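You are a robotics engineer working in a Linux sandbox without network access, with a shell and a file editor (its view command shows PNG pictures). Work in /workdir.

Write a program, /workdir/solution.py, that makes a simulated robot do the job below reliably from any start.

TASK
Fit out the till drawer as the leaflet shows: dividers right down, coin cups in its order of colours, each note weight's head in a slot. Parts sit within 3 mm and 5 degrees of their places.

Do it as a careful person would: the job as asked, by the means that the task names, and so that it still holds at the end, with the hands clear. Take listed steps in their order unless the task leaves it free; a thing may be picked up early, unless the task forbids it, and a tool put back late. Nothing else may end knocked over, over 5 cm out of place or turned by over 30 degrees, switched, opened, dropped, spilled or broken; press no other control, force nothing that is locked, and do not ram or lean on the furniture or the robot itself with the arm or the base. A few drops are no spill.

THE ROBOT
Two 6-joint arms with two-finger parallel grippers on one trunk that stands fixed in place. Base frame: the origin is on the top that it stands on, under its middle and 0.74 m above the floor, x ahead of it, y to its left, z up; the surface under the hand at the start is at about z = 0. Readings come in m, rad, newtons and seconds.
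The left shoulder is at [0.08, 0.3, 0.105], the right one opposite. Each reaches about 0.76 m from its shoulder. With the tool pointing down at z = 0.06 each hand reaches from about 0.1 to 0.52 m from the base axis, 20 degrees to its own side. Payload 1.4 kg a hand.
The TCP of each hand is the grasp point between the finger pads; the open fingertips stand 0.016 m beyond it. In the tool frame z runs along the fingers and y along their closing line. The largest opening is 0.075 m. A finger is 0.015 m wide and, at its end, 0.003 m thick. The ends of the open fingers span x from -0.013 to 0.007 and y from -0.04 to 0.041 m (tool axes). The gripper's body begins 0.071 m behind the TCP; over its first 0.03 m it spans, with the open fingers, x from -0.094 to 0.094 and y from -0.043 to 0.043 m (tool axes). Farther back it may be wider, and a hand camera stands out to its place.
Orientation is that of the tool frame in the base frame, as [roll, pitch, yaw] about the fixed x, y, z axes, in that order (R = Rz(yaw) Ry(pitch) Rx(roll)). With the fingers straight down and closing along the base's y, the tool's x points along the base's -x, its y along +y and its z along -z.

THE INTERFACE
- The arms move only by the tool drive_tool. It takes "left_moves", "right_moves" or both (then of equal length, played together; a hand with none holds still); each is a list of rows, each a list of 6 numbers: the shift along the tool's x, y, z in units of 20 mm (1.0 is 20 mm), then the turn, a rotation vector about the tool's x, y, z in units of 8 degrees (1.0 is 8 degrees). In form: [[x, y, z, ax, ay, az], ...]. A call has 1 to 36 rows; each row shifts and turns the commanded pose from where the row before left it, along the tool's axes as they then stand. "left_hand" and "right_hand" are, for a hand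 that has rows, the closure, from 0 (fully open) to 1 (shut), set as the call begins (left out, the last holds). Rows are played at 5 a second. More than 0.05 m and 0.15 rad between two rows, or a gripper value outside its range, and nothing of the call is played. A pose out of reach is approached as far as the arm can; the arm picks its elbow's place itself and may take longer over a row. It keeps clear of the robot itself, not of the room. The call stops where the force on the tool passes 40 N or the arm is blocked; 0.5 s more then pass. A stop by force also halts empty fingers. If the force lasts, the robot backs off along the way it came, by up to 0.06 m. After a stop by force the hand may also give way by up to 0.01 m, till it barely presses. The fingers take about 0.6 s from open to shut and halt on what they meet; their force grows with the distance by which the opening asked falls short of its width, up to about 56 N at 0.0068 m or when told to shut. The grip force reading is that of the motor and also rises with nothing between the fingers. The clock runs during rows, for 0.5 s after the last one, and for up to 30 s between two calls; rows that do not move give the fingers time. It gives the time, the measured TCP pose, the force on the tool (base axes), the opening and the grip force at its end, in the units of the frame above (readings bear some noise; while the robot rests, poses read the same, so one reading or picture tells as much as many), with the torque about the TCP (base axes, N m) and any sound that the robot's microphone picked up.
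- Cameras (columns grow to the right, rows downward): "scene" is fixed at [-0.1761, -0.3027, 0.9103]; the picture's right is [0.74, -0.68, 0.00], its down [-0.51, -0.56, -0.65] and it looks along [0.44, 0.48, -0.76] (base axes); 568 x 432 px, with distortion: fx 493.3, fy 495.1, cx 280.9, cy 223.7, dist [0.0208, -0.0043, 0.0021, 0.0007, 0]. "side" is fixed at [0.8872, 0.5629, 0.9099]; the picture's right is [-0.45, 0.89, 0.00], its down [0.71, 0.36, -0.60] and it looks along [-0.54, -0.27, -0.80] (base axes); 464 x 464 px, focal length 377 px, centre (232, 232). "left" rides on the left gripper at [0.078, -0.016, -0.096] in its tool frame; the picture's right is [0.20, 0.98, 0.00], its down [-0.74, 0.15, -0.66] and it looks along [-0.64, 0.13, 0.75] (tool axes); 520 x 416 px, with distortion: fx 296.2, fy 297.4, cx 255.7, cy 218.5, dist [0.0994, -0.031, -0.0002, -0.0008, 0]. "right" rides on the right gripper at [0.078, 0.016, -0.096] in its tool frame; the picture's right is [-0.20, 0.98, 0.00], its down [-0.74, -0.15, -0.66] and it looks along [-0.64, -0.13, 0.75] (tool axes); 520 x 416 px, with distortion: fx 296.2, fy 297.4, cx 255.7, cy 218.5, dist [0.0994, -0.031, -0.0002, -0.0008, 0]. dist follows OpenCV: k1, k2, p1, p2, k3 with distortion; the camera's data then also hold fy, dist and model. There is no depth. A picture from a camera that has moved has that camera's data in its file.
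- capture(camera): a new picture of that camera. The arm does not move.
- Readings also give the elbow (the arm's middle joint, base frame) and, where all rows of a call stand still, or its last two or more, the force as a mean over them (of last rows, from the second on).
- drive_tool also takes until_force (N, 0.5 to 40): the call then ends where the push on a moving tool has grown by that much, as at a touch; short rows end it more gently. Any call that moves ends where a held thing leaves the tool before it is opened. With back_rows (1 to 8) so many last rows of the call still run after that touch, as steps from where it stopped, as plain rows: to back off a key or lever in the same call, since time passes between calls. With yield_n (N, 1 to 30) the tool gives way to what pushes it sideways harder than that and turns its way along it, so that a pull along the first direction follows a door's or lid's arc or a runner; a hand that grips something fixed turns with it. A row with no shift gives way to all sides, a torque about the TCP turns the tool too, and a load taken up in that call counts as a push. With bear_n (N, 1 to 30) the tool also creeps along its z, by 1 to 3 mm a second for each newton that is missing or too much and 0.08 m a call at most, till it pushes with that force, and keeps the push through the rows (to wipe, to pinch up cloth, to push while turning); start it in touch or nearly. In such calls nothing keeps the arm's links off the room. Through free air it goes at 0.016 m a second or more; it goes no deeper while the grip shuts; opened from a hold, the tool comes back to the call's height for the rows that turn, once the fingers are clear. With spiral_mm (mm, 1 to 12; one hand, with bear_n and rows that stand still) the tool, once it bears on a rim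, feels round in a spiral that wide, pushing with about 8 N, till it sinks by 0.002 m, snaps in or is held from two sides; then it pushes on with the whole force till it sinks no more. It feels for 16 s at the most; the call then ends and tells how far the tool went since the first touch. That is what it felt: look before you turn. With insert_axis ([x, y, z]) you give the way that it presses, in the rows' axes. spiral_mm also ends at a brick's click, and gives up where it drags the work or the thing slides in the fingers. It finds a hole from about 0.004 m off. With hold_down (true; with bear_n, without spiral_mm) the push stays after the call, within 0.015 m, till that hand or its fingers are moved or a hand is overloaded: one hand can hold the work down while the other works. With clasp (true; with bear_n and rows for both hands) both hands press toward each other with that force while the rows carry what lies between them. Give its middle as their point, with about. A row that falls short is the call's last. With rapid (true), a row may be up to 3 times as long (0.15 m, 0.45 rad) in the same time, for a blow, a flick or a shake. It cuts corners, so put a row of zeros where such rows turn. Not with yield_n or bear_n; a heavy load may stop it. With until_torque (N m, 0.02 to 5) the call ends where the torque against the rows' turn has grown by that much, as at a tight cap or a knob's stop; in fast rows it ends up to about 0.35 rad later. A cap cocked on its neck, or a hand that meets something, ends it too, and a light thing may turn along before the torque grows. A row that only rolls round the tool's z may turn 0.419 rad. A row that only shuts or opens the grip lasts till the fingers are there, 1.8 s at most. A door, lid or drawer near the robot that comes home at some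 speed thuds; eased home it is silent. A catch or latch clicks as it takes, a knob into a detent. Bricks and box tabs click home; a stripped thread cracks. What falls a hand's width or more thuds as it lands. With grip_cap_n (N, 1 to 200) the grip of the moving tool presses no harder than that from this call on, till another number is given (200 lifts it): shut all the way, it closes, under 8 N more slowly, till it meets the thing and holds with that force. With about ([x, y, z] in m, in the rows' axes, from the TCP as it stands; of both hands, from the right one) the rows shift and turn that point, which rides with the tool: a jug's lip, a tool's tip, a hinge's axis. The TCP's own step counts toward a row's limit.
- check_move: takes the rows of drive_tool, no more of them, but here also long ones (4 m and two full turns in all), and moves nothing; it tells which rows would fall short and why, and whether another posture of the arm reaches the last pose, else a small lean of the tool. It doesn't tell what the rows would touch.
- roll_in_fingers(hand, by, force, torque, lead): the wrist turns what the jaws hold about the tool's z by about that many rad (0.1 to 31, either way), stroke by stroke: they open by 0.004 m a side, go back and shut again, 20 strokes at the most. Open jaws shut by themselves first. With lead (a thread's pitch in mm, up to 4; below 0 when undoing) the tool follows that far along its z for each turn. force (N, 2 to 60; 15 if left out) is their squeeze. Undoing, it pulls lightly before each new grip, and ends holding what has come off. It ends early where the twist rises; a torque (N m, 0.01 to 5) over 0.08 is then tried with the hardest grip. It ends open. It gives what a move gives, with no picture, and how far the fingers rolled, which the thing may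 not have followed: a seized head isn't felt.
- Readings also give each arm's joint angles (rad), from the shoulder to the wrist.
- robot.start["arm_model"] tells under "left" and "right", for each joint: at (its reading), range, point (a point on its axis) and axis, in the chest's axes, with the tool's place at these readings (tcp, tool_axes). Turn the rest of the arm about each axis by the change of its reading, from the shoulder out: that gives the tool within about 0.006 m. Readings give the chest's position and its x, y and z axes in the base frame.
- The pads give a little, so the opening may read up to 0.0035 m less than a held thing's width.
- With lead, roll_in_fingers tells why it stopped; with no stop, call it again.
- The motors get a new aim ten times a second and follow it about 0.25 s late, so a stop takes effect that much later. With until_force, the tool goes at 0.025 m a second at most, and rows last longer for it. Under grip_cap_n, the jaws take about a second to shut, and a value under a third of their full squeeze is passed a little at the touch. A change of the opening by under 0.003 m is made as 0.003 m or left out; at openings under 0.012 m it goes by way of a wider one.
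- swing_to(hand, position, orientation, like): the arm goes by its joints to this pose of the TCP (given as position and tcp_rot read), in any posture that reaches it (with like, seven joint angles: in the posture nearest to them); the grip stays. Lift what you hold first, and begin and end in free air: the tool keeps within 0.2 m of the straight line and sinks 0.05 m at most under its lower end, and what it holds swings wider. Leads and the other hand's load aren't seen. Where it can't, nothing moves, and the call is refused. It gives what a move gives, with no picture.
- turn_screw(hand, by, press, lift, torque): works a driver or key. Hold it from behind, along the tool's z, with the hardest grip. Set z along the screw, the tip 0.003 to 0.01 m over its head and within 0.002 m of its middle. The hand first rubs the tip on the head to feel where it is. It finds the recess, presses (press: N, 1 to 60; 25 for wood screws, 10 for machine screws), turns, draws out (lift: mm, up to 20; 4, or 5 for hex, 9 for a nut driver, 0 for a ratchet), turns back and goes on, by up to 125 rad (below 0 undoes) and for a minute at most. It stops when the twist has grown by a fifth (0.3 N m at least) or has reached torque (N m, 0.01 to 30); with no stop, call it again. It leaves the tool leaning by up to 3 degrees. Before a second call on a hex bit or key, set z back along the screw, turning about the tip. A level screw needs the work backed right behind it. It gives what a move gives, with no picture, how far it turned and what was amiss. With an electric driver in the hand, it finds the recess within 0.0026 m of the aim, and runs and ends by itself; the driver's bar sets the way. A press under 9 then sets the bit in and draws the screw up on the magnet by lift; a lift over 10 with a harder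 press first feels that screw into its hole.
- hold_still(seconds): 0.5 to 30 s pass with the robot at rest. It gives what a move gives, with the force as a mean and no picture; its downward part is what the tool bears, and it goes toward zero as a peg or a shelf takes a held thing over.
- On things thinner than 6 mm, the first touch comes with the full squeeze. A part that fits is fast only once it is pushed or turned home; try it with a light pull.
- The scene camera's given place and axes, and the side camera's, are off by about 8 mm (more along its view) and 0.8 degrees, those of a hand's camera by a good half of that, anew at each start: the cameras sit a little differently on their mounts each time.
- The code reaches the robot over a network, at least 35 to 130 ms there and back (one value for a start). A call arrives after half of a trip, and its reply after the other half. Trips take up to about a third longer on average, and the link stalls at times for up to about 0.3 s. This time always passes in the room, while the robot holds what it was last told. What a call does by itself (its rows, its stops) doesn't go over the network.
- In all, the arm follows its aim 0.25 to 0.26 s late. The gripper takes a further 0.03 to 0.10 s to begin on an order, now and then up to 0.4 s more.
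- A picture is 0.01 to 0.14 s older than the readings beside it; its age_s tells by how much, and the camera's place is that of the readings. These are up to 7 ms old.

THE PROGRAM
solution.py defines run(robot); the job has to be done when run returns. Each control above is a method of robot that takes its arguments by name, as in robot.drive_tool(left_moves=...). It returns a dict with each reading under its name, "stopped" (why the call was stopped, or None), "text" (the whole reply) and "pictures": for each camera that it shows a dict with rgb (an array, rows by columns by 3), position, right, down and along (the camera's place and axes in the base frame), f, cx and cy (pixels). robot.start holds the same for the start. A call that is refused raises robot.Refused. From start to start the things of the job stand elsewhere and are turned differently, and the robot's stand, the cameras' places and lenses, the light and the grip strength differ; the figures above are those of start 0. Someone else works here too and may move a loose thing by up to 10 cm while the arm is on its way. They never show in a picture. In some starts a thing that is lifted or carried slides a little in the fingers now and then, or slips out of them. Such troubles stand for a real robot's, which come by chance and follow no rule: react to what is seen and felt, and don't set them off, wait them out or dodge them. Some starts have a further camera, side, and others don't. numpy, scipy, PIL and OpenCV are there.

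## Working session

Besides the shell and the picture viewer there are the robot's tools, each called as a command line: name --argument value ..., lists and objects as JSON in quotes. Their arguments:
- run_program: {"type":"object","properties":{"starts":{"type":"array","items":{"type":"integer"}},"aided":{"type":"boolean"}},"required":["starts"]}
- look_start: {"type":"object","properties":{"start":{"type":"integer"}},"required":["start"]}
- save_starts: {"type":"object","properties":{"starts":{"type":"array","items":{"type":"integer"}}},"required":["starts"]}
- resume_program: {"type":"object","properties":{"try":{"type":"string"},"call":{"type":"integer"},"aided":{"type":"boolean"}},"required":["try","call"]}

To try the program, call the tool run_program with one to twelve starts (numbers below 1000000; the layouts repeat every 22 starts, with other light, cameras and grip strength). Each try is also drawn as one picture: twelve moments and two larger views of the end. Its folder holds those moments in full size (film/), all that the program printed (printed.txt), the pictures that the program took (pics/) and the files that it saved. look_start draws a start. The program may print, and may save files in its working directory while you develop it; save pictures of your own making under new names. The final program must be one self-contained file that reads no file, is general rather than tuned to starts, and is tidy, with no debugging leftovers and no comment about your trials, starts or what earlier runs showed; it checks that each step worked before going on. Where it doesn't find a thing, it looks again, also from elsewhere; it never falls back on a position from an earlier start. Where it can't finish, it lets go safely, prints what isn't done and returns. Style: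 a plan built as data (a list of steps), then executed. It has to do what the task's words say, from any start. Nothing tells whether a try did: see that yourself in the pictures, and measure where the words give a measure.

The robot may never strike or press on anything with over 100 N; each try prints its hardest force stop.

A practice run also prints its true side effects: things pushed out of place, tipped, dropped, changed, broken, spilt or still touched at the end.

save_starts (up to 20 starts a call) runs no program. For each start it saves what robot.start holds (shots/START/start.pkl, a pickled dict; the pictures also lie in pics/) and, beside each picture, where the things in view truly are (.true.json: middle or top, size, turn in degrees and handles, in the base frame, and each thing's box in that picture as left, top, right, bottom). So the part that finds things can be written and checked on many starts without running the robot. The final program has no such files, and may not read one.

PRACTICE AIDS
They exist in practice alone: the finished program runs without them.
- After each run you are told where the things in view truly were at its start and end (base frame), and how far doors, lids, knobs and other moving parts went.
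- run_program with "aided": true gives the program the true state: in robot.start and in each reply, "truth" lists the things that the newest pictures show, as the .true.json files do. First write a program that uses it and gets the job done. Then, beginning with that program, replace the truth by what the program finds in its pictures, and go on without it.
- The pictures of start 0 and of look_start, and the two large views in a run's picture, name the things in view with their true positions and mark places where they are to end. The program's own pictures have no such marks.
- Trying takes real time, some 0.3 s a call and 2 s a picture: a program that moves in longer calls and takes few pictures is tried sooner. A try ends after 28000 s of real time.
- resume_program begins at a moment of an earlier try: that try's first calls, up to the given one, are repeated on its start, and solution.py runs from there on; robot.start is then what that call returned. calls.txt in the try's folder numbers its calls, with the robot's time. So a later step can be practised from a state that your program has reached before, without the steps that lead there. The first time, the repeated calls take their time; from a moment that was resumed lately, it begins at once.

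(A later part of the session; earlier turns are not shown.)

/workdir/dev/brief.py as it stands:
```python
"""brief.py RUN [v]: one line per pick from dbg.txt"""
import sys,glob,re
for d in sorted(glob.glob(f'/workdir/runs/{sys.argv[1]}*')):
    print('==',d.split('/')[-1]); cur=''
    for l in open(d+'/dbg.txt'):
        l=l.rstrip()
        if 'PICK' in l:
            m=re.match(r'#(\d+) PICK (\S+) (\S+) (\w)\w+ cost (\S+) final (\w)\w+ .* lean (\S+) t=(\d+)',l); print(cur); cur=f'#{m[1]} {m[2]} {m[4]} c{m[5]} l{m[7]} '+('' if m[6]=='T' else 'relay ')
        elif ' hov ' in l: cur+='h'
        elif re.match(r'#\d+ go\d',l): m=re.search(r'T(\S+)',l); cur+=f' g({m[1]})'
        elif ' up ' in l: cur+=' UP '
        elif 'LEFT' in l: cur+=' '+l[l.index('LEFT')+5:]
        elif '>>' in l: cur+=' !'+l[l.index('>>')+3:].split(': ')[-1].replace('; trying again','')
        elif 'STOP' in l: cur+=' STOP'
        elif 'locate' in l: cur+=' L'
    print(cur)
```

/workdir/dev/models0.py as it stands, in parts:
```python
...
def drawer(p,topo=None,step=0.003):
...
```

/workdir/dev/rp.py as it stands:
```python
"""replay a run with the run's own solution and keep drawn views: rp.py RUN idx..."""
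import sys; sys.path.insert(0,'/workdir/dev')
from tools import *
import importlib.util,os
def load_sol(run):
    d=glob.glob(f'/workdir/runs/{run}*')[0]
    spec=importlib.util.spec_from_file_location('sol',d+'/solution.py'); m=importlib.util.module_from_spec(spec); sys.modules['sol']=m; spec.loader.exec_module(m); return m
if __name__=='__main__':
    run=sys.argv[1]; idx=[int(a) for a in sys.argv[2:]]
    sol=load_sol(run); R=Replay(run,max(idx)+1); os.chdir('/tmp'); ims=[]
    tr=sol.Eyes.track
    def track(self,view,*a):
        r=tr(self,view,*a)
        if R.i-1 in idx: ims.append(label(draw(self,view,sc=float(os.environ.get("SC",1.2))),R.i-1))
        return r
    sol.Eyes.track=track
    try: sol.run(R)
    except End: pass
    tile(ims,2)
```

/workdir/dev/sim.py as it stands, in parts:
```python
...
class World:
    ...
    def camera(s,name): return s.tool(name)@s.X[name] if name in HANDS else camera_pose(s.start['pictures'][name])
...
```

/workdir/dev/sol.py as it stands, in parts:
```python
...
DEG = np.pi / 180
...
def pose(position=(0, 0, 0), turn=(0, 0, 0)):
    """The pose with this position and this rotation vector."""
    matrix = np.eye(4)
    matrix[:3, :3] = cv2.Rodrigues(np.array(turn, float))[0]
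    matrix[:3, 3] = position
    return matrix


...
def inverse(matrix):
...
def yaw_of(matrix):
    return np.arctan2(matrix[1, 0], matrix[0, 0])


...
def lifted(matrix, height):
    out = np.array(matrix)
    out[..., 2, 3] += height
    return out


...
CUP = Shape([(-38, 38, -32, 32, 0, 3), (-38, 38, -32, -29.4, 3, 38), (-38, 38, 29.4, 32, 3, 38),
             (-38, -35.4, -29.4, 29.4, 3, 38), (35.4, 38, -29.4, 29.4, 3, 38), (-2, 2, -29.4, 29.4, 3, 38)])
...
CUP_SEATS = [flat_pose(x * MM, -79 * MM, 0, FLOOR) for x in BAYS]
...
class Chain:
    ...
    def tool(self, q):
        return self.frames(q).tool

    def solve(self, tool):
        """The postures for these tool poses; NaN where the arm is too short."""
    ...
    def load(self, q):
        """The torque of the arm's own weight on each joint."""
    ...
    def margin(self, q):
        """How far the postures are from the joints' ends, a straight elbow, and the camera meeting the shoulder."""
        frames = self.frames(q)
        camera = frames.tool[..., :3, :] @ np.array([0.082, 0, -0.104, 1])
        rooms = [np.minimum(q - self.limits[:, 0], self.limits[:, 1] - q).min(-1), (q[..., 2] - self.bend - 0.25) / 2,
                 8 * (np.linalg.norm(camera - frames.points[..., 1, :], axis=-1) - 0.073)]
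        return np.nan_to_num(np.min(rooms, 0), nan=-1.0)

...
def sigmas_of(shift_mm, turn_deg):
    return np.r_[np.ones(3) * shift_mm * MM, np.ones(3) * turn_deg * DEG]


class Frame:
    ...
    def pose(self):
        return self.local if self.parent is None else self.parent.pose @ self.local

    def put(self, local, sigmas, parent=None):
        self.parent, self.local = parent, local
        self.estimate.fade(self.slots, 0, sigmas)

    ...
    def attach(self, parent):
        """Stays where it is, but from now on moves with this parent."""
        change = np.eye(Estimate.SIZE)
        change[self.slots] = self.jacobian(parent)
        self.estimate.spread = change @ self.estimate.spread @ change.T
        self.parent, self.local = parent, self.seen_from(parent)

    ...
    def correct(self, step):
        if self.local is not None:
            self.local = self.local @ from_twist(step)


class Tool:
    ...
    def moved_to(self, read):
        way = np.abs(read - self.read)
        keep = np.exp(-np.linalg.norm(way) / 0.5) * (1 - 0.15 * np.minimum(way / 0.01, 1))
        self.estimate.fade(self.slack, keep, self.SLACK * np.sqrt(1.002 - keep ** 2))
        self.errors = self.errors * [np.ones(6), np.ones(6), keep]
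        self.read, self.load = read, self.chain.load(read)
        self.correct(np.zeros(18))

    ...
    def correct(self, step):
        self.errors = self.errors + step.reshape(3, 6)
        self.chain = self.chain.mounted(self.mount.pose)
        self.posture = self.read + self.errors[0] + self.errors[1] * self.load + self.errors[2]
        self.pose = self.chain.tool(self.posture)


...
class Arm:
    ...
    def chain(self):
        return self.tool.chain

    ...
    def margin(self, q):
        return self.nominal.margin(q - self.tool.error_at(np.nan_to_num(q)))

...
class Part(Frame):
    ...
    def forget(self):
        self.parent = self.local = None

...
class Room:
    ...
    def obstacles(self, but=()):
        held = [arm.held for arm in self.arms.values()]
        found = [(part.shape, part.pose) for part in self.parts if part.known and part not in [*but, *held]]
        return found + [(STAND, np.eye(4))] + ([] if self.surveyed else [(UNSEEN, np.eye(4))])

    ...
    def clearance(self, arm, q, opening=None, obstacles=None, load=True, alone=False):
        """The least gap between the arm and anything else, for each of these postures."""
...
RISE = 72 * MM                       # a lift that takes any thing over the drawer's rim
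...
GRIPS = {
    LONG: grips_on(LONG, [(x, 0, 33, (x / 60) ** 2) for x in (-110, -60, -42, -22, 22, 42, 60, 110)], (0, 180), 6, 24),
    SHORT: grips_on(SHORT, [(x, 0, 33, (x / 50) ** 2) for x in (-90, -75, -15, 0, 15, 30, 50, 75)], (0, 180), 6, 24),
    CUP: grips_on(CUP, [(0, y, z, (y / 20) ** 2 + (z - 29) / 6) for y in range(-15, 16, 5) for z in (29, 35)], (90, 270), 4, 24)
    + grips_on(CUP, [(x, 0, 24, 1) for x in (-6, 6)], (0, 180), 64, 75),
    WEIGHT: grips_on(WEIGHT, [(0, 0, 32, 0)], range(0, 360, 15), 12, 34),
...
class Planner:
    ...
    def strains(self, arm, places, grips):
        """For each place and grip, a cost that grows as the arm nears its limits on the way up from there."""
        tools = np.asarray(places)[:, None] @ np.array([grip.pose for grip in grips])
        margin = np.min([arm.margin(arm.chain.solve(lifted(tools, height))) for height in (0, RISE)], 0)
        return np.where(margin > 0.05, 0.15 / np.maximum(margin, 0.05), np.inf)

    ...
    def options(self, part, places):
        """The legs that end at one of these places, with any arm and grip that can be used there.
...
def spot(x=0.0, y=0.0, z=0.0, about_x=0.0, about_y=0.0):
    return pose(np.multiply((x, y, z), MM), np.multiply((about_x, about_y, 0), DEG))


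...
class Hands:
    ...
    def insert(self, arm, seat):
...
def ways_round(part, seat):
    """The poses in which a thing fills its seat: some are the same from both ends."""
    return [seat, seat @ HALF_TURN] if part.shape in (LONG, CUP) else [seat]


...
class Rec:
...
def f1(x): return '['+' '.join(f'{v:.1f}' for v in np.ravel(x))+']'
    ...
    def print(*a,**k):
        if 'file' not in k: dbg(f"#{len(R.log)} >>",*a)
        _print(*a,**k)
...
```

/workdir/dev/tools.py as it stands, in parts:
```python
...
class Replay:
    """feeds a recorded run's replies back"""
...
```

```bash
cd /workdir && (python dev/sur.py 025_start13 75 rack long short | cut -c1-260) 2>&1 | head -30; head -20 runs/025_start13/dbg.txt
```

```text
6 l search rack 17(497 255 174) 14(419 86 90) 18(410 132 -87) 
9 l search rack 7(-39 436 37) 9(-110 447 -143) 12(-161 418 -140) 
15 l search rack 34(3 59 180) 
18 l search rack 68(3 5 180) 34(3 -29 -1) TAKEN
21 l rack s73 L684 sh31 w54 (5 8 179) long s54 L585 sh36 w4 (-7 155 -1) shor s76 L423 sh40 w34 (8 -5 179) shor s85 L357 sh34 w43 (9 -5 179) shor s81 L264 sh26 w8 (9 45 179)
24 l rack s75 L108 sh5 w48 (5 8 179) long s0 L147 sh8 w0 (-7 155 -1) shor s85 L87 sh7 w30 (8 -5 179) shor s78 L210 sh17 w39 (9 -5 179) shor s57 L99 sh8 w1 (9 45 179)
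50 s rack s88 L579 sh62 w75 (3 4 180) long s34 L411 sh88 w7 (-5 153 -0) shor s54 L237 sh77 w23 (5 -3 180) shor s56 L237 sh77 w25 (5 -4 180) shor s40 L240 sh77 w8 (5 47 180)
51 s rack s74 L429 sh50 w51 (3 4 180) long s28 L432 sh88 w10 (-4 153 -0) shor s58 L255 sh78 w34 (4 -3 180) shor s60 L231 sh71 w40 (5 -3 180) shor s32 L231 sh72 w18 (4 47 180)
59 l rack s79 L87 sh4 w51 (2 2 180) long s37 L411 sh29 w3 (-2 152 -0) shor s76 L165 sh18 w32 (2 -2 180) shor s47 L27 sh3 w0 (3 -2 180)
62 l rack s92 L1008 sh60 w87 (2 1 180) long s54 L828 sh76 w6 (-2 152 -0) shor s77 L456 sh66 w20 (2 -2 180) shor s70 L438 sh64 w24 (2 -2 180) shor s83 L456 sh66 w1 (2 48 180)
65 l long s61 L618 sh42 w0 (0 151 -0)
67 l long s55 L717 sh52 w2 (0 151 0)
67 l long s58 L708 sh51 w2 (2 150 -0)
67 l long s59 L696 sh50 w0 (8 151 -0)
#55 locate drawer -> #60 [342.1 162.2 0.2][0.0 -0.1 -90.8]
#60 locate rack -> #63 [354.2 484.0 0.1][-0.0 -0.0 85.8]
#63 PICK long divider left cost 1.2 final True spot [-22.0 0.0 33.0] lean -16 t=322
   at grip [0.3 -0.5 0.4][-0.0 0.1 -0.1] l55 | l59 opening 5.1
#77 [297.0 167.9 80.9][0.5 0.8 89.0] d76 l68 d72 l40 | d76 l67 d72 l40
#81 hov [1.0 0.8 -1.1][1.0 1.6 0.1] r-9 h1,1,1,0 F2 T? d77 l69 d72 l40 | d77 l68 d72 l40
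#84 hov [0.5 0.3 -1.0][0.5 -1.1 -1.9] r-9 h1,1,1,0 F2 T? d77 l68 d72 l40 | d77 l68 d72 l40
#89 go4 [-1.6 -1.9 39.9][-1.6 1.9 39.4] r0 h1,-1,1,0 F-2 T? d78 l68 d73 l42 | d78 l67 d73 l43
#92 go1 [-2.3 -1.9 2.6][-2.3 0.1 3.3] r0 h1,-1,1,0 F1 T? d78 l58 d74 l42 | d78 l58 d74 l45
#95 go1 [-1.6 -0.7 1.6][-1.6 -1.1 2.2] r-0 h1,-1,2,0 F1 T? d78 l57 d73 l41 | d78 l57 d73 l43
#98 go1 [-0.0 0.2 2.2][-0.0 -0.5 1.3] r0 h1,-1,2,0 F-1 T? d77 l57 d73 l43 | d77 l57 d73 l44
#103 LEFT [0.1 -1.7 -0.5][-2.8 -0.5 0.5] T? d76 l72 d72 l39 | d76 l73 d71 l39
#103 PICK short divider left cost 6.3 final False spot [0.0 0.0 33.0] lean -16 t=476
   at grip [0.8 0.9 0.5][-0.3 0.0 -0.2] s77 opening 5.0
   set down at [205.0 648.2 0.0][0.0 0.0 180.0]
#120 [205.2 646.8 74.5][0.3 0.8 179.8] d0 s95 d91 s66
#123 [203.3 647.5 8.3][0.1 -0.7 -179.7] d0 s94 d90 s57 | d0 s95 d90 s58
#126 [205.2 646.0 3.6][0.4 0.5 180.0] d0 s94 d90 s57 | d0 s94 d90 s58
#129 [205.5 646.8 1.8][-0.4 -0.4 -179.9] d0 s94 d90 s57 | d0 s94 d90 s57
#134 LEFT [205.8 646.9 0.4][-0.2 -0.7 179.9] T-8/-8 E-2,3,1,1 d0 s79 d91 s55 | d0 s79 d91 s55
```

```bash
cd /workdir && (python dev/sur.py 025_start15 80 rack long short drawer leaflet | cut -c1-330) 2>&1 | head -40
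```

```text
6 l search drawer 43(-79 -10 -3) 10(-170 109 131) 
6 l search rack 18(312 -58 -106) 19(261 5 72) 15(321 27 93) 19(319 13 72) 
9 l search drawer 6(-375 17 -75) 6(-440 61 -82) 5(-287 21 -95) 
9 l search rack 67(9 3 -3) 41(58 0 -2) 66(6 3 -2) TAKEN
12 l rack s82 L918 sh54 w75 (12 -5 -2) long s79 L825 sh86 w44 (-3 -11 -1) shor s65 L636 sh100 w22 (-6 -11 -1) shor s73 L690 sh100 w36 (-6 -12 -2) shor s88 L582 sh77 w50 (-8 -12 -2)
12 l search drawer 10(-570 202 -93) 10(-784 238 -42) 6(-709 192 -137) 7(-599 241 -78) 
15 l rack s85 L792 sh38 w79 (10 -6 -1) long s76 L888 sh79 w51 (-4 -9 -1) shor s82 L456 sh56 w28 (-6 -9 -1) shor s66 L96 sh10 w21 (-7 -10 -1)
15 l search drawer 16(-634 127 -91) 9(-912 173 -3) 4(-918 58 -3) 11(-642 13 -92) 6(-758 117 -70) 
18 l rack s93 L378 sh17 w49 (9 -6 -1) long s70 L87 sh6 w32 (-4 -8 -1)
18 l search drawer 26(-667 -34 -94) 5(-809 -53 -137) 4(-732 -75 -110) 12(-671 -83 -95) 
21 l search drawer 8(-981 -187 -4) 4(-875 -190 -119) 5(-903 -121 -11) 5(-876 -131 49) 6(-951 -157 87) 
24 l search drawer 6(-704 -232 -98) 3(-893 -473 177) 
24 l search leaflet 4(-781 -392 -114) 
29 r rack s49 L510 sh26 w36 (11 -2 -0) shor s68 L561 sh90 w27 (-3 -11 -0) shor s0 L477 sh82 w0 (-4 -11 -1)
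29 r search drawer 77(-31 -13 -0) 50(-112 -15 -1) 18(-30 -21 179) TAKEN
32 r draw s22 L2076 sh64 w12 (-31 -13 -0)
35 r draw s49 L1656 sh45 w30 (-26 -5 1)
35 r search leaflet 10(199 17 -154) 
38 r draw s39 L861 sh21 w31 (-24 -4 1)
41 r draw s28 L672 sh16 w21 (-24 -5 1)
50 s draw s76 L1737 sh100 w71 (-23 -4 0) rack s53 L504 sh47 w41 (25 -0 1) long s27 L522 sh88 w12 (-1 -24 1) shor s57 L306 sh80 w31 (-1 -24 1) shor s55 L306 sh80 w41 (-0 -25 1) shor s15 L297 sh77 w3 (0 -25 1)
50 s search leaflet 6(-13 -1 1) 19(14 -1 1) 4(-124 -3 1) 5(109 -9 12) 0(-306 -2 -0) 7(-29 256 -155) 
51 s draw s68 L735 sh53 w61 (-22 -4 0) rack s94 L57 sh9 w12 (26 0 1) long s35 L189 sh54 w11 (-1 -25 1) shor s58 L90 sh41 w6 (-1 -25 1) shor s64 L78 sh35 w5 (-1 24 1) shor s2 L57 sh25 w0 (0 -26 1)
51 s search leaflet 80(-23 -4 1) 22(-283 338 2) 23(-334 337 2) 23(-132 341 1) 20(-285 -208 81) 24(-239 340 2) TAKEN
54 r draw s47 L1407 sh34 w16 (-22 -4 0) leaf s67 L438 sh40 w58 (-22 -4 1)
57 r draw s58 L441 sh12 w30 (-21 -5 0) leaf s60 L525 sh38 w49 (-21 -5 1)
60 r draw s66 L2766 sh75 w54 (-19 -6 0) rack s52 L258 sh21 w15 (27 -2 1) leaf s54 L330 sh26 w2 (-20 -5 1) long s35 L621 sh77 w3 (-3 -27 1) shor s68 L354 sh77 w46 (-3 23 1) shor s62 L309 sh74 w39 (-3 22 1) shor s15 L219 sh56 w0 (-2 -27 1)
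66 l draw s4 L300 sh8 w0 (-20 -7 0) rack s91 L963 sh56 w85 (27 -3 1) long s78 L840 sh87 w40 (-4 -26 1) shor s69 L654 sh100 w25 (-4 24 1) shor s73 L564 sh80 w31 (-4 23 1) shor s88 L552 sh73 w44 (-3 -26 1)
69 l long s76 L669 sh45 w48 (-5 -22 1)
71 l long s76 L531 sh36 w47 (-5 -22 1)
```

```bash
cd /workdir && tail -n 40 runs/025_start1/dbg.txt | cut -c1-200; ls runs/025_start1/
```

```text
#384 LEFT [0.9 -0.3 -0.6][-0.0 -0.0 0.2] T0/0 E-1,1,-1,-1 d66 w83 d82 w82
#384 locate red cup -> #389 [399.1 -73.6 0.0][-0.0 -0.1 -9.5]
#389 PICK red cup left cost 2.1 final True spot [0.0 0.0 29.0] lean -32 t=1694
   at grip [-0.4 -0.6 -0.8][0.2 0.6 -0.3] r58 | r58 opening 3.2
#409 [222.6 435.8 80.8][-0.3 -0.0 91.8] d57 r53 d73 r62 | d57 r53 d74 r61
#413 hov [-0.3 1.9 0.5][-0.8 2.5 0.6] r4 h-1,5,1,0 F1 T55/63 E0,-1,0,1 d58 r54 d69 r64 | d58 r54 d70 r64
#416 hov [0.1 0.9 -0.3][0.0 0.9 -0.2] r4 h-1,5,1,0 F1 T55/62 E0,-1,0,1 d60 r52 d70 r63 | d60 r53 d70 r63
#419 go4 [-0.9 -0.6 35.1][-0.4 -1.2 34.6] r-0 h1,5,1,0 F1 T34/35 E0,0,1,0 d58 r65 d68 r72 | d58 r65 d69 r72
#422 go1 [-0.4 1.4 0.5][-0.4 1.4 0.2] r0 h1,5,1,0 F2 T0/1 E1,-1,0,0 d54 r61 d75 r66 | d56 r64 d75 r67
#427 LEFT [0.4 1.3 -0.3][0.2 0.0 0.1] T0/0 E0,-1,0,0 d67 r81 d75 r72
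#427 locate blue cup -> #432 [160.1 -117.6 -0.2][-0.0 -0.0 -31.9]
#432 PICK blue cup left cost 6.7 final False spot [0.0 0.0 29.0] lean -16 t=1862
   at grip [1.7 -0.4 1.0][0.2 -0.0 -0.2] b67 opening 3.4
   set down at [155.0 623.1 0.0][-0.0 -0.0 -120.0]
#452 [152.9 620.7 69.4][-0.4 -0.8 -120.4] d0 b55 d73 b57 | d0 b55 d73 b53
#455 [154.3 622.8 8.7][-0.0 -0.4 -120.0] d0 b54 d70 b60 | d0 b55 d71 b59
#458 [154.6 622.5 3.6][-0.3 -0.0 -120.0] d0 b52 d70 b59 | d0 b56 d70 b61
#461 [154.4 622.1 0.7][-0.3 0.2 -120.0] d0 b53 d71 b62 | d0 b57 d71 b61
#466 LEFT [155.0 621.5 0.2][-0.2 0.7 -120.0] T-8/-8 E-1,0,0,1 d0 b68 d71 b57 | d0 b68 d71 b59
#466 PICK blue cup left cost 2.1 final True spot [0.0 -10.0 29.0] lean 8 t=2003
   at grip [0.3 -0.5 -1.6][0.3 -0.2 -0.1] b67 opening 3.2
#483 [230.5 270.3 84.6][1.3 -0.7 -88.5] d62 b58 d64 b40 | d62 b58 d64 b41
#487 hov [0.4 -0.1 -0.5][0.5 -0.1 -0.5] r3 h0,1,0,0 F1 T55/61 E0,1,0,1 d63 b53 d65 b40 | d63 b54 d65 b41
#490 go4 [-0.9 1.3 34.2][-0.8 1.1 33.6] r-0 h0,1,-0,0 F2 T33/34 E1,1,1,0 d59 b64 d68 b65 | d59 b65 d69 b66
#493 go1 [-0.6 1.4 1.1][-0.9 1.7 1.5] r0 h-0,2,-0,0 F2 T1/1 E0,1,0,0 d49 b57 d69 b43 | d50 b58 d69 b43
#498 LEFT [-0.8 0.5 -0.6][-0.4 -0.4 0.2] T0/0 E-1,0,-1,0 d60 b72 d68 b70 | d60 b72 d67 b71
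#498 >> the coin cups: no hand can make the next move; trying again
#498 locate yellow cup -> #503 [175.5 47.0 0.3][-0.0 -0.0 116.8]
#503 >> the coin cups: no hand can make the next move; trying again
#503 locate yellow cup -> #506 [175.5 47.0 0.2][-0.0 0.0 116.8]
#506 >> the coin cups: no hand can make the next move; trying again
#506 locate yellow cup -> #509 [175.5 47.1 0.2][-0.0 0.0 116.8]
#509 >> the coin cups: no hand can make the next move; trying again
#509 locate yellow cup -> #512 [175.4 47.1 0.2][-0.0 0.0 116.8]
#512 >> the coin cups: no hand can make the next move; trying again
#512 locate yellow cup -> #515 [175.4 47.1 0.2][-0.0 0.0 116.8]
#515 >> the coin cups: no hand can make the next move; trying again
#515 locate yellow cup -> #518 [175.4 47.2 0.2][-0.1 0.0 116.8]
#518 >> the coin cups: no hand can make the next move; trying again
#518 >> Not done: the coin cups, the note weights (too many tries failed).
calls.txt
dbg.txt
film
film.png
log.pkl
pics
printed.txt
solution.py
```

```bash
cd /workdir && cat dev/snap.py dev/sv.py; cat dev/sim.py | head -120
```

```text
"""snap.py RUN: replays a run and stores, for every tracked view, what is needed to refit it -> /tmp/snap_RUN.pkl"""
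import sys; sys.path.insert(0,'/workdir/dev')
from rp import *
run=sys.argv[1]
sol=load_sol(run); R=Replay(run); os.chdir('/tmp'); out={}
ms=sol.Eyes.measure; tr=sol.Eyes.track; cur=[]
def measure(self,view,part):
    g,s=part.seen_from(view.camera),part.spread(view.camera); f=ms(self,view,part)
    cur.append(dict(k=self.room.parts.index(part),guess=g,spread=s,fit=tuple(f))); return f
def track(self,view,*a):
    cur.clear(); r=tr(self,view,*a); room=self.room; e=R.log[R.i-1]
    pic=e['reply']['pictures'][e['args']['camera']]; back=sol.inverse(view.camera.pose)
    out[R.i-1]=dict(cam=e['args']['camera'],tints=(view.tints-sol.View(pic,None).tints)[0,0],camera=view.camera.pose,meas=list(cur),watched=bool(a),
        poses={k:q.seen_from(view.camera) for k,q in enumerate(room.parts) if q.known},held=[room.parts.index(x.held) for x in room.arms.values() if x.held],
        balls=sol.carry(back,np.vstack([room.body(arm,load=False)[0] for arm in room.arms.values()])))
    return r
sol.Eyes.track=track; sol.Eyes.measure=measure
try: sol.run(R)
except End: pass
pickle.dump(out,open(f'/workdir/dev/snap_{run}.pkl','wb')); print(len(out))
"""offline views from snapshots. sv.py RUN part_index idx... draws crops around the part"""
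import sys; sys.path.insert(0,'/workdir/dev')
from tools import *
import sol, os
from sol import *
SH=[DRAWER,RACK,LEAFLET,LONG,SHORT,SHORT,SHORT]+[CUP]*4+[WEIGHT]*4
PA=['green wood','birch','white wood']+['walnut']*4+list(CUP_COLOURS)+['brass']*4
class P:
    def __init__(s,k): s.shape,s.paint=SH[k],PA[k]
class Run:
    def __init__(s,run):
        s.snap=pickle.load(open(f'/workdir/dev/snap_{run}.pkl','rb')); s.st,s.log=pickle.load(open(glob.glob(f'/workdir/runs/{run}*/log.pkl')[0],'rb'))
    def view(s,i):
        r=s.snap[i]; p=dict(s.log[i]['reply']['pictures'][r['cam']]); p['rgb']=cv2.imdecode(p['rgb'],1); v=View(p,None); v.tints+=r['tints']; return v
    def hider(s,i,k):
        r=s.snap[i]; keep=np.linalg.norm(r['balls'],axis=1)>0.055; radii=np.tile(BALL_RADII,2)
        def hidden(pts):
            out=behind_balls(np.zeros(3),pts,r['balls'][keep],radii[keep]+MM)
            for j,T in r['poses'].items():
                if j!=k and len(pts) and np.linalg.norm(T[:3,3]-pts[0])<0.45:
                    into=inverse(T); out|=SH[j].hides(into[:3,3],np.maximum(carry(into,pts),(-1,-1,SH[j].floor)))
            return out
        return hidden
    def crop(s,i,k,T=None,size=380,dots=True):
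        v=s.view(i); T=s.snap[i]['poses'][k] if T is None else T
        px=np.clip(v.project(carry(T,SH[k].corners)),0,v.size); c=(px.min(0)+px.max(0))/2; w=max(np.ptp(px,axis=0).max()*1.15,60); sc=size/w
        M=np.array([[sc,0,size/2-sc*c[0]],[0,sc,size/2-sc*c[1]]]); im=cv2.warpAffine(np.clip(v.image[...,::-1]*255,0,255).astype(np.uint8),M,(size,size),flags=cv2.INTER_CUBIC)
        if dots:
            L=outline(v,SH[k],T,s.hider(i,k))
            for q,w in zip(L.pixels,L.inward): cv2.circle(im,tuple(np.round((M@[*q,1])*8).astype(int)),7,(0,255,0) if w else (255,0,255),-1,cv2.LINE_AA,3)
        sc=[m['fit'][2] for m in s.snap[i]['meas'] if m['k']==k]
        return label(im,f"{i} {s.snap[i]['cam'][0]} "+' '.join(f'{x*100:.0f}' for x in sc))
if __name__=='__main__':
    R=Run(sys.argv[1]); ims=[]
    for i in map(int,sys.argv[3:]):
        k=int(sys.argv[2]) if sys.argv[2]!='-' else R.snap[i]['meas'][-1]['k']; ims.append(R.crop(i,k))
    tile(ims,4)
"""offline logic test with stubbed vision: sim.py LAYOUT... ; env FAULT=drop:N | move:N"""
import sys,os,traceback; sys.path.insert(0,'/workdir/dev')
from tools import *
import sol; from sol import *
os.makedirs('/tmp/sim',exist_ok=True)
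def things(n):
    T={}
    for s in (n,n+22):
        if s<40:
            for t in truth(s): T[(t['name'],*np.round(t['centre'],2))]=t
    return list(T.values())
class Obj:
    def __init__(s,shape,paint,T): s.shape,s.paint,s.T,s.by=shape,paint,T,None
class World:
    class Refused(Exception): pass
    def __init__(s,n,fault):
        s.start=start(n); s.t=0; s.calls=0; s.ch={h:Chain(s.start,h) for h in HANDS}; s.o={h:.075 for h in HANDS}; s.fault=fault; s.picks=0; s.hit=0
        s.cmd={h:pose_of(Rotation.from_euler('xyz',s.start[h+'_tcp_rot']).as_matrix(),s.start[h+'_position']) for h in HANDS}
        s.q={h:s.ch[h].solve(s.cmd[h]) for h in HANDS}; s.X={h:inverse(s.cmd[h])@camera_pose(s.start['pictures'][h]) for h in HANDS}
        s.objs=[]; cols=list(CUP_COLOURS)
        for t in things(n):
            T=true_pose(t); nm=t['name']
            if 'leaflet' in nm: s.objs.append(Obj(LEAFLET,None,T@flat_pose(0,-0.097)@LEAFLET_LEAN))
            elif 'divider' not in nm or 'rack' in nm: s.objs.append(Obj(SHAPES[nm],cols.pop() if 'cup' in nm else None,T))
        s.rack=[o for o in s.objs if o.shape is RACK][0]; s.drawer=[o for o in s.objs if o.shape is DRAWER][0]
        s.objs+=[Obj(SHORT if i else LONG,None,s.rack.T@flat_pose(x*MM,0,np.pi/2,6*MM)) for i,x in enumerate(RACK_SLOTS)]
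    def tool(s,h): return s.ch[h].tool(s.q[h])
    def reply(s,stop=None,text=''):
        r={'stopped':stop,'text':text,'time':s.t,'pictures':{}}; s.calls+=1
        for h in HANDS:
            T=s.tool(h); r.update({h+'_tcp_rot':Rotation.from_matrix(T[:3,:3]).as_euler('xyz'),h+'_position':T[:3,3],h+'_opening':s.o[h],h+'_ft_force':[0,0,0],h+'_joint angles':np.insert(s.q[h],2,0)})
        return r
    def capture(s,camera): s.calls+=1; return {'pictures':{camera:{**s.start['pictures'][camera],'rgb':np.zeros((2,2,3),np.uint8),'name':camera}}}
    def camera(s,name): return s.tool(name)@s.X[name] if name in HANDS else camera_pose(s.start['pictures'][name])
    def swing_to(s,hand,position,orientation,like): s.cmd[hand]=pose_of(Rotation.from_euler('xyz',orientation).as_matrix(),position); return s.reply()
    def land(s,o,shift=0):
        L=inverse(s.drawer.T)@o.T; o.T=flat_pose(*o.T[:2,3]+shift,yaw_of(o.T),FLOOR if abs(L[0,3])<.17 and abs(L[1,3])<.12 else 0); o.by=None
    def drive_tool(s,**k):
        for h in HANDS:
            if h+'_hand' in k:
                want=0.075*(1-k[h+'_hand']); held=[o for o in s.objs if o.by==h]
                if held and want>s.o[h]: s.land(held[0]); held=[]
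                if not held:
                    s.o[h]=want; pad=carry(s.tool(h),[0,0,PAD])
                    for o in s.objs:
                        if want==0 and o.shape in GRIPS:
                            g=min(GRIPS[o.shape],key=lambda g:np.linalg.norm(to_twist(inverse(o.T@g.pose)@s.tool(h))/sigmas_of(1,1)))
                            if np.linalg.norm((o.T@g.pose-s.tool(h))[:3,3])<.006: o.by=h; o.L=inverse(s.tool(h))@o.T; s.o[h]=g.width-MM; s.picks+=1; o.rows=0
            for r in k.get(h+'_moves',[]):
                assert np.linalg.norm(r[:3])*.02<=.05 and np.linalg.norm(r[3:])*8*DEG<=.15
                s.cmd[h]=s.cmd[h]@from_twist(np.array(r)*sigmas_of(20,8)); s.t+=0.2; q=s.ch[h].solve(s.cmd[h])
                if np.isnan(q).any() or (q<s.ch[h].limits[:,0]).any() or (q>s.ch[h].limits[:,1]).any(): return s.reply(None,'out of reach')
                Fr=FRICTION+FRICTION_BY_LOAD*np.abs(s.ch[h].load(q)); s.q[h]=np.clip(s.q[h],q-Fr,q+Fr); B=s.ch[h].balls(s.q[h],s.o[h])[:-2]
                for o in s.objs:
                    if o.by==h:
                        o.T=s.tool(h)@o.L; o.rows+=1
                        if s.fault==f'drop:{s.picks}' and o.rows==6: s.land(o,0.012); s.o[h]=0; return s.reply('the thing left')
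                    elif o.by is None:
                        d=(o.shape.distance(carry(inverse(o.T),B))-BALL_RADII[:-2])
                        if d[-len(ARM_BALLS):].min()<-.003 or d.min()<-.008: s.hit+=1; dbg(f'   HIT {h} {d.min()*1e3:.0f} ball {d.argmin()} r={o.shape.radius:.2f}')
        s.t+=.5; return s.reply()
class V(View):
    def __init__(s,pic,camera):
        s.camera=camera; s.name=pic['name']; s.size=np.array(W.start['pictures'][s.name]['rgb'].shape[1::-1]); s.focal=np.array([pic['f']]*2); s.centre=np.array([pic['cx'],pic['cy']]); s.lens=np.zeros(5)
sol.Eyes.develop=lambda s,name,pic:V(pic,s.cameras[name])
def cands(part): return [o for o in W.objs if o.shape is part.shape and o.paint in (None,part.paint)]
def measure(s,view,part):
    g=part.seen_from(view.camera); C=inverse(W.camera(view.name)); S=part.spread(view.camera)+np.diag(sigmas_of(1,.5)**2)
    L=outline(view,part.shape,g,s.hider(view,part))
    if len(L.points)<8: return Fit(g)
    for o in cands(part):
        d=to_twist(inverse(g)@C@o.T)
        if d@np.linalg.solve(S,d)<40:
            rows=np.einsum('ni,nij->nj',L.normals,view.slopes(g,L.points)[1]); I=rows.T@rows*3
            return Fit(g@from_twist(np.linalg.solve(I+np.linalg.inv(part.spread(view.camera)+1e-12*np.eye(6)),I@d)),I,.7,3*len(L.points),L.share,.6)
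    return Fit(g,np.zeros((6,6)),.2,3*len(L.points),L.share,.1)
def search(s,view,part,enough,*a):
    kept=s.room.estimate.save(); part.forget(); blank=s.room.estimate.save()
    for o in cands(part):
        s.room.estimate.restore(blank); part.put(o.T,sigmas_of([3,3,.3],[.1,.1,2]))
        if o.by is None and s.room.has_space_for(part):
            f=measure(s,view,part)
            if f.share>.6 and f.length>100: s.believe(view,part,f); return Find(.8,part.pose)
    s.room.estimate.restore(kept); return Find(0,None)
sol.Eyes.measure=measure; sol.Eyes.search=search; sol.Eyes.is_turned_round=lambda *a:False; sol.Scout.read_leaflet=lambda s:list(CUP_COLOURS)
tv=sol.Hands.pick
def pick(s,leg):
    if W.fault==f'move:{W.picks+1}':
        W.fault=''; o=min(cands(leg.part),key=lambda o:np.linalg.norm(o.T-leg.part.pose)); D=flat_pose(-.04,.05)
        for p in ([o] if o.shape in (CUP,WEIGHT) else [p for p in W.objs if p.shape in (RACK,LONG,SHORT) and np.linalg.norm((p.T-W.rack.T)[:3,3])<.1]): p.T=D@p.T
    return tv(s,leg)
sol.Hands.pick=pick
rt=sol.Room.route; RS=[]
def route(s,arm,goal,roomy):
    t=time.time(); c=rt(s,arm,goal,roomy); L=lambda c:sum(np.linalg.norm((a-b)*JOINT_EFFORT) for a,b in zip(c,c[1:]))
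    RS.append((time.time()-t,0 if c is None else len(c),0 if c is None else L(c)-L([c[0],c[-1]]))); return c
sol.Room.route=route
for n in map(int,sys.argv[1:]):
    RS.clear()
    W=World(n,os.environ.get('FAULT','')); t=time.time(); os.makedirs(f'/tmp/sim/{n}',exist_ok=True); os.chdir(f'/tmp/sim/{n}'); sol._dbg.clear(); sol.Rec.save=lambda s:None
    if len(W.objs)<15: print(n,'incomplete truth'); continue
    try: sol.run(W)
    except Exception: print(''.join(traceback.format_exc().splitlines(True)[-7:]))
    print(n,f'picks {W.picks} hits {W.hit} calls {W.calls} sim {W.t:.0f}s real {time.time()-t:.0f}s routes {len(RS)} failed {sum(r[1]==0 for r in RS)} bent {sum(r[1]>2 for r in RS)} time {sum(r[0] for r in RS):.0f} max {max(r[0] for r in RS):.1f} detour {np.sort([r[2] for r in RS])[-5:]}',flush=True)
```

View /workdir/runs/025_start1/film.png

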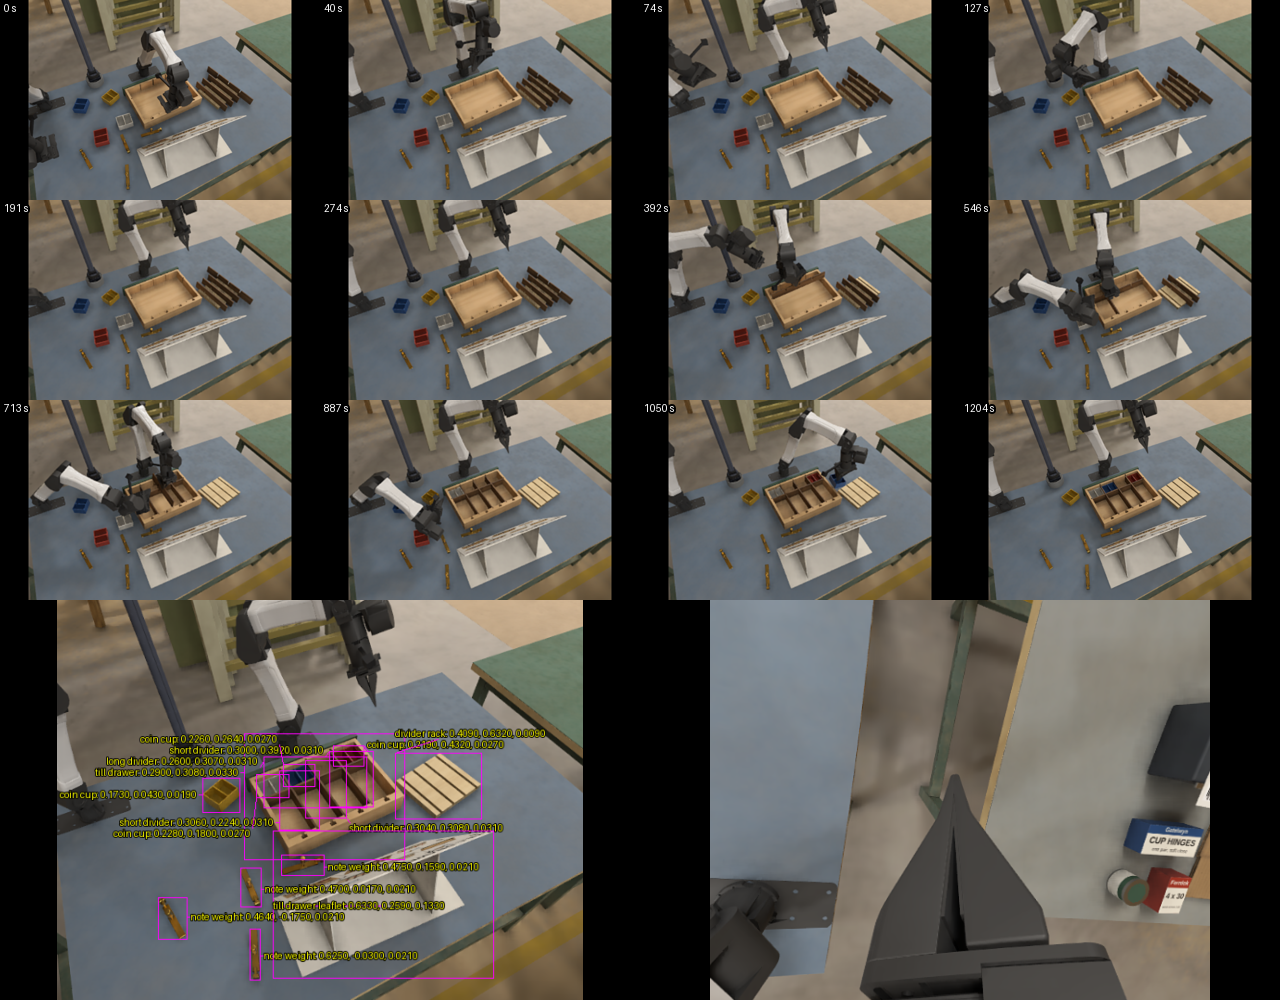

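```bash
cd /workdir && cat > dev/state.py <<'EOF'
"""state.py RUN upto: replays a run and pickles the beliefs (poses, arm errors) at that call"""
import sys; sys.path.insert(0,'/workdir/dev')
from rp import *
run=sys.argv[1]; sol=load_sol(run); R=Replay(run,int(sys.argv[2])); os.chdir('/tmp'); keep=[]
F0=sol._Fitter
def mk(r): F=F0(r); keep.append(F); return F
sol._Fitter=mk; sol.Rec.save=lambda s:None
try: sol.run(R)
except End: pass
room=keep[0].room
pickle.dump(dict(start=R.start,parts=[(p.pose if p.known else None, p.parent is room.drawer) for p in room.parts],
  arms={h:(a.tool.errors,a.tool.read,a.tool.mount.local,a.camera.local,a.opening) for h,a in room.arms.items()}),open(f'/workdir/dev/state_{run}_{sys.argv[2]}.pkl','wb'))
EOF
cat > dev/fromstate.py <<'EOF'
import sys; sys.path.insert(0,'/workdir/dev')
from tools import *
import sol; from sol import *
def restore(name):
    S=pickle.load(open(f'/workdir/dev/state_{name}.pkl','rb'))
    class Rb: start=S['start']; Refused=Exception
    F=sol._Fitter(Rb()); room=F.room; room.surveyed=True
    for p,(T,ind) in zip(room.parts,S['parts']):
        if T is None: p.forget(); continue
        p.put(T,sigmas_of(1,1))
        if ind: p.attach(room.drawer)
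    for h,(e,r,m,c,o) in S['arms'].items():
        a=room.arms[h]; a.tool.mount.local=m; a.tool.moved_to(r); a.tool.errors=e; a.tool.correct(np.zeros(18)); a.camera.local=c; a.opening=o
    return F
EOF
export OMP_NUM_THREADS=1 OPENBLAS_NUM_THREADS=1; time python dev/state.py 025_start1/ 503 2>&1 | tail -n 3; ls dev/state*
```

```text
  File "<frozen importlib._bootstrap_external>", line 1156, in get_code
  File "<frozen importlib._bootstrap_external>", line 1214, in get_data
NotADirectoryError: [Errno 20] Not a directory: '/workdir/runs/025_start1/dbg.txt/solution.py'
dev/state.py
real	0m0.123s
user	0m0.106s
sys	0m0.015s
```

```bash
cd /workdir && sed -i "s#d=glob.glob(f'/workdir/runs/{run}\*')\[0\]#d=f'/workdir/runs/{run}'#" dev/rp.py && sed -i "s#glob.glob(f'/workdir/runs/{run}\*/log.pkl')\[0\]#f'/workdir/runs/{run}/log.pkl'#" dev/tools.py dev/sv.py && grep -n "runs/" dev/brief.py; export OMP_NUM_THREADS=1 OPENBLAS_NUM_THREADS=1; (/usr/bin/time -v python dev/state.py 025_start1 503 2>&1 | grep -E "Maximum res|Elapsed|Error|diverged" ) ; ls dev/state*
```

```text
3:for d in sorted(glob.glob(f'/workdir/runs/{sys.argv[1]}*')):
dev/state.py
```

```bash
cd /workdir && export OMP_NUM_THREADS=1 OPENBLAS_NUM_THREADS=1; echo "import resource; print('maxrss MB',resource.getrusage(0).ru_maxrss/1024)" >> dev/state.py; time python dev/state.py 025_start1 503 2>&1 | tail -n 3; ls dev/state*
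```

```text
the coin cups: no hand can make the next move; trying again
the coin cups: no hand can make the next move; trying again
maxrss MB 635.640625
dev/state.py
dev/state_025_start1_503.pkl
real	2m0.825s
user	1m59.629s
sys	0m2.541s
```

```bash
cd /workdir && export OMP_NUM_THREADS=1 OPENBLAS_NUM_THREADS=1; cat > /tmp/t.py <<'EOF'
import sys; sys.path.insert(0,'/workdir/dev')
from fromstate import *
F=restore('025_start1_503'); room=F.room; P=F.planner; part=room.cups['yellow']
goals=[room.drawer.pose@g for g in ways_round(part,CUP_SEATS[1])]
def desc(g): return f"{f1(g.spot[:3,3]*1e3)} yaw {yaw_of(g.spot)/DEG:.0f} lean {np.arcsin((inverse(g.spot)@g.pose)[2,0])/DEG:.0f} w{g.width*1e3:.0f}"
print(len(GRIPS[CUP]))
picks=P.options(part,[part.pose]); puts=P.options(part,goals); print(len(picks),len(puts))
for a in room.arms.values():
    print(a.hand,a.chain.base, np.isfinite(P.strains(a,goals,GRIPS[CUP])).sum())
    for g in GRIPS[CUP]:
      for G in goals[:1]:
        tools=np.array([lifted(G@g.pose,h) for h in (0,.02,.045,RISE)]); q=a.chain.solve(tools); m=a.margin(q)
        if m.min()>-0.0:
            c=room.clearance(a,q,g.opening,room.obstacles([part]),load=False,alone=True)
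            print(desc(g),np.round(m,2),np.round(c*1e3,1))
EOF
python /tmp/t.py 2>&1 | head -70
```

```text
230
159 0
left [0.08  0.302 0.099] 116
[0.0 -15.0 29.0] yaw 90 lean -0 w4 [0.   0.1  0.26 0.24] [-15.9 -12.3   0.2   6.1]
[0.0 -15.0 29.0] yaw 90 lean 8 w4 [0.12 0.22 0.29 0.18] [-8.9 -2.7  3.9  9.6]
[0.0 -15.0 29.0] yaw 90 lean 16 w4 [0.23 0.32 0.22 0.11] [-1.7  6.   6.4 14.7]
[0.0 -15.0 35.0] yaw 90 lean -0 w4 [0.03 0.14 0.3  0.22] [-15.6 -10.    3.2   7.8]
[0.0 -15.0 35.0] yaw 90 lean 8 w4 [0.14 0.25 0.26 0.15] [-7.7  0.1  4.5 11.9]
[0.0 -15.0 35.0] yaw 90 lean 16 w4 [0.26 0.3  0.19 0.08] [ 2.4  5.4  7.6 14.4]
[0.0 -15.0 35.0] yaw 90 lean 24 w4 [0.31 0.23 0.13 0.02] [-2.9  7.8 12.4 12.1]
[0.0 -10.0 29.0] yaw 90 lean -0 w4 [0.03 0.13 0.27 0.25] [-12.6  -9.2   2.7   8.4]
[0.0 -10.0 29.0] yaw 90 lean 8 w4 [0.14 0.24 0.29 0.18] [-5.4  0.5  6.6 12. ]
[0.0 -10.0 35.0] yaw 90 lean -0 w4 [0.05 0.16 0.31 0.22] [-12.3  -7.    5.8  10.1]
[0.0 -10.0 35.0] yaw 90 lean 8 w4 [0.17 0.27 0.26 0.16] [-4.2  3.2  7.1 14.2]
[0.0 -10.0 35.0] yaw 90 lean 16 w4 [0.29 0.3  0.2  0.09] [ 1.   8.1 10.3 16.2]
[0.0 -5.0 29.0] yaw 90 lean -0 w4 [0.05 0.15 0.29 0.25] [-9.1 -5.9  5.4 10.9]
[0.0 -5.0 29.0] yaw 90 lean 8 w4 [0.17 0.26 0.29 0.18] [-1.8  3.9  9.2 14.5]
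[0.0 -5.0 35.0] yaw 90 lean -0 w4 [0.08 0.18 0.33 0.23] [-8.8 -3.9  8.4 12.4]
[0.0 -5.0 35.0] yaw 90 lean 8 w4 [0.2  0.3  0.27 0.16] [-0.7  6.4  9.7 16.6]
[0.0 -5.0 35.0] yaw 90 lean 16 w4 [0.32 0.3  0.2  0.09] [-1.9 10.9 13.1 18.1]
[0.0 0.0 29.0] yaw 90 lean -0 w4 [0.08 0.17 0.31 0.26] [-5.6 -2.6  8.2 13.4]
[0.0 0.0 35.0] yaw 90 lean -0 w4 [0.1  0.2  0.34 0.24] [-5.4 -0.7 11.1 14.8]
[0.0 0.0 35.0] yaw 90 lean 8 w4 [0.22 0.32 0.27 0.16] [ 2.1  9.7 12.4 19. ]
[0.0 5.0 35.0] yaw 90 lean -8 w4 [0.02 0.11 0.25 0.32] [-10.5  -5.8   3.7  15.1]
[0.0 5.0 35.0] yaw 90 lean -0 w4 [0.13 0.23 0.35 0.24] [-1.8  2.7 13.8 17.3]
[0.0 5.0 35.0] yaw 90 lean 8 w4 [0.25 0.35 0.27 0.16] [-1.4 13.1 15.1 21.5]
[0.0 10.0 35.0] yaw 90 lean -8 w4 [0.04 0.13 0.27 0.33] [-7.3 -2.4  6.5 17.7]
[-6.0 0.0 24.0] yaw 0 lean -16 w64 [0.09 0.09 0.09 0.09] [-12.8  -8.4   3.1  27.9]
[-6.0 0.0 24.0] yaw 0 lean -8 w64 [0.26 0.26 0.26 0.17] [-12.8  -8.2   3.3  28.1]
[-6.0 0.0 24.0] yaw 0 lean -0 w64 [0.42 0.41 0.31 0.2 ] [-12.8  -8.2   3.5  28.4]
[-6.0 0.0 24.0] yaw 0 lean 8 w64 [0.53 0.43 0.33 0.22] [-12.8  -8.4   3.3  28.1]
[-6.0 0.0 24.0] yaw 0 lean 16 w64 [0.52 0.45 0.33 0.22] [-18.8  -8.4   3.1  27.9]
[-6.0 0.0 24.0] yaw 0 lean 24 w64 [0.51 0.45 0.33 0.22] [-25.8 -10.8   3.1  27.8]
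[-6.0 0.0 24.0] yaw 0 lean 32 w64 [0.51 0.44 0.32 0.2 ] [-26.7 -20.8   3.2  25.7]
[-6.0 0.0 24.0] yaw 0 lean 40 w64 [0.52 0.43 0.31 0.18] [-26.7 -25.7  -9.6  17.4]
[-6.0 0.0 24.0] yaw 0 lean 48 w64 [0.52 0.41 0.29 0.16] [-26.7 -26.7 -23.5   3.5]
[-6.0 0.0 24.0] yaw 180 lean -48 w64 [0.06 0.06 0.06 0.04] [-30.6 -18.3   3.5  28.5]
[-6.0 0.0 24.0] yaw 180 lean -40 w64 [0.28 0.28 0.24 0.13] [-19.6  -8.4   3.3  28.1]
[-6.0 0.0 24.0] yaw 180 lean -32 w64 [0.49 0.41 0.31 0.2 ] [-12.8  -8.4   3.2  27.9]
[-6.0 0.0 24.0] yaw 180 lean -24 w64 [0.54 0.46 0.35 0.25] [-12.8  -8.4   3.1  27.8]
[-6.0 0.0 24.0] yaw 180 lean -16 w64 [0.56 0.48 0.37 0.27] [-12.8  -8.4   3.1  27.9]
[-6.0 0.0 24.0] yaw 180 lean -8 w64 [0.57 0.48 0.37 0.27] [-12.8  -8.2   3.3  28.1]
[-6.0 0.0 24.0] yaw 180 lean -0 w64 [0.55 0.47 0.36 0.25] [-12.8  -8.2   3.5  28.4]
[-6.0 0.0 24.0] yaw 180 lean 8 w64 [0.53 0.44 0.33 0.22] [-12.8  -8.4   3.3  28.1]
[-6.0 0.0 24.0] yaw 180 lean 16 w64 [0.5  0.41 0.3  0.19] [-18.8  -8.4   3.1  27.9]
[-6.0 0.0 24.0] yaw 180 lean 24 w64 [0.45 0.37 0.26 0.15] [-25.8 -10.8   3.1  27.8]
[-6.0 0.0 24.0] yaw 180 lean 32 w64 [0.41 0.32 0.21 0.1 ] [-26.7 -20.8   3.2  27.9]
[-6.0 0.0 24.0] yaw 180 lean 40 w64 [0.35 0.27 0.16 0.05] [-26.7 -25.7  -9.6  17.4]
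[-6.0 0.0 24.0] yaw 180 lean 48 w64 [0.29 0.21 0.11 0.  ] [-26.7 -26.7 -23.5   3.5]
[6.0 0.0 24.0] yaw 0 lean -16 w64 [0.17 0.17 0.17 0.12] [-12.8  -8.4   3.1  27.9]
[6.0 0.0 24.0] yaw 0 lean -8 w64 [0.34 0.34 0.28 0.17] [-12.8  -8.2   3.3  28.1]
[6.0 0.0 24.0] yaw 0 lean -0 w64 [0.5  0.41 0.31 0.2 ] [-12.8  -8.2   3.5  28.4]
[6.0 0.0 24.0] yaw 0 lean 8 w64 [0.52 0.43 0.32 0.21] [-12.8  -8.4   3.3  28.1]
[6.0 0.0 24.0] yaw 0 lean 16 w64 [0.53 0.44 0.32 0.21] [-18.8  -8.4   3.1  27.9]
[6.0 0.0 24.0] yaw 0 lean 24 w64 [0.53 0.43 0.32 0.2 ] [-25.8 -10.8   3.1  27.8]
[6.0 0.0 24.0] yaw 0 lean 32 w64 [0.52 0.42 0.3  0.18] [-26.7 -20.8   3.2  27.5]
[6.0 0.0 24.0] yaw 0 lean 40 w64 [0.51 0.41 0.29 0.16] [-26.7 -25.7  -9.6  17.4]
[6.0 0.0 24.0] yaw 0 lean 48 w64 [0.49 0.39 0.27 0.14] [-31.7 -26.7 -23.5   3.5]
[6.0 0.0 24.0] yaw 180 lean -40 w64 [0.19 0.19 0.19 0.09] [-14.8  -8.4   3.3  28.1]
[6.0 0.0 24.0] yaw 180 lean -32 w64 [0.39 0.37 0.27 0.16] [-12.8  -8.4   3.2  27.9]
[6.0 0.0 24.0] yaw 180 lean -24 w64 [0.51 0.42 0.32 0.21] [-12.8  -8.4   3.1  27.8]
[6.0 0.0 24.0] yaw 180 lean -16 w64 [0.54 0.45 0.35 0.24] [-12.8  -8.4   3.1  27.9]
[6.0 0.0 24.0] yaw 180 lean -8 w64 [0.55 0.46 0.36 0.25] [-12.8  -8.2   3.3  28.1]
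[6.0 0.0 24.0] yaw 180 lean -0 w64 [0.54 0.45 0.35 0.24] [-12.8  -8.2   3.5  28.4]
[6.0 0.0 24.0] yaw 180 lean 8 w64 [0.53 0.44 0.33 0.22] [-12.8  -8.4   3.3  28.1]
[6.0 0.0 24.0] yaw 180 lean 16 w64 [0.5  0.41 0.3  0.19] [-18.8  -8.4   3.1  27.9]
[6.0 0.0 24.0] yaw 180 lean 24 w64 [0.46 0.37 0.26 0.15] [-25.8 -10.8   3.1  27.8]
[6.0 0.0 24.0] yaw 180 lean 32 w64 [0.42 0.33 0.22 0.11] [-26.7 -20.8   3.2  27.9]
[6.0 0.0 24.0] yaw 180 lean 40 w64 [0.37 0.28 0.18 0.07] [-26.7 -25.7  -9.6  17.4]
[6.0 0.0 24.0] yaw 180 lean 48 w64 [0.31 0.23 0.13 0.02] [-26.7 -26.7 -23.5   3.5]
```

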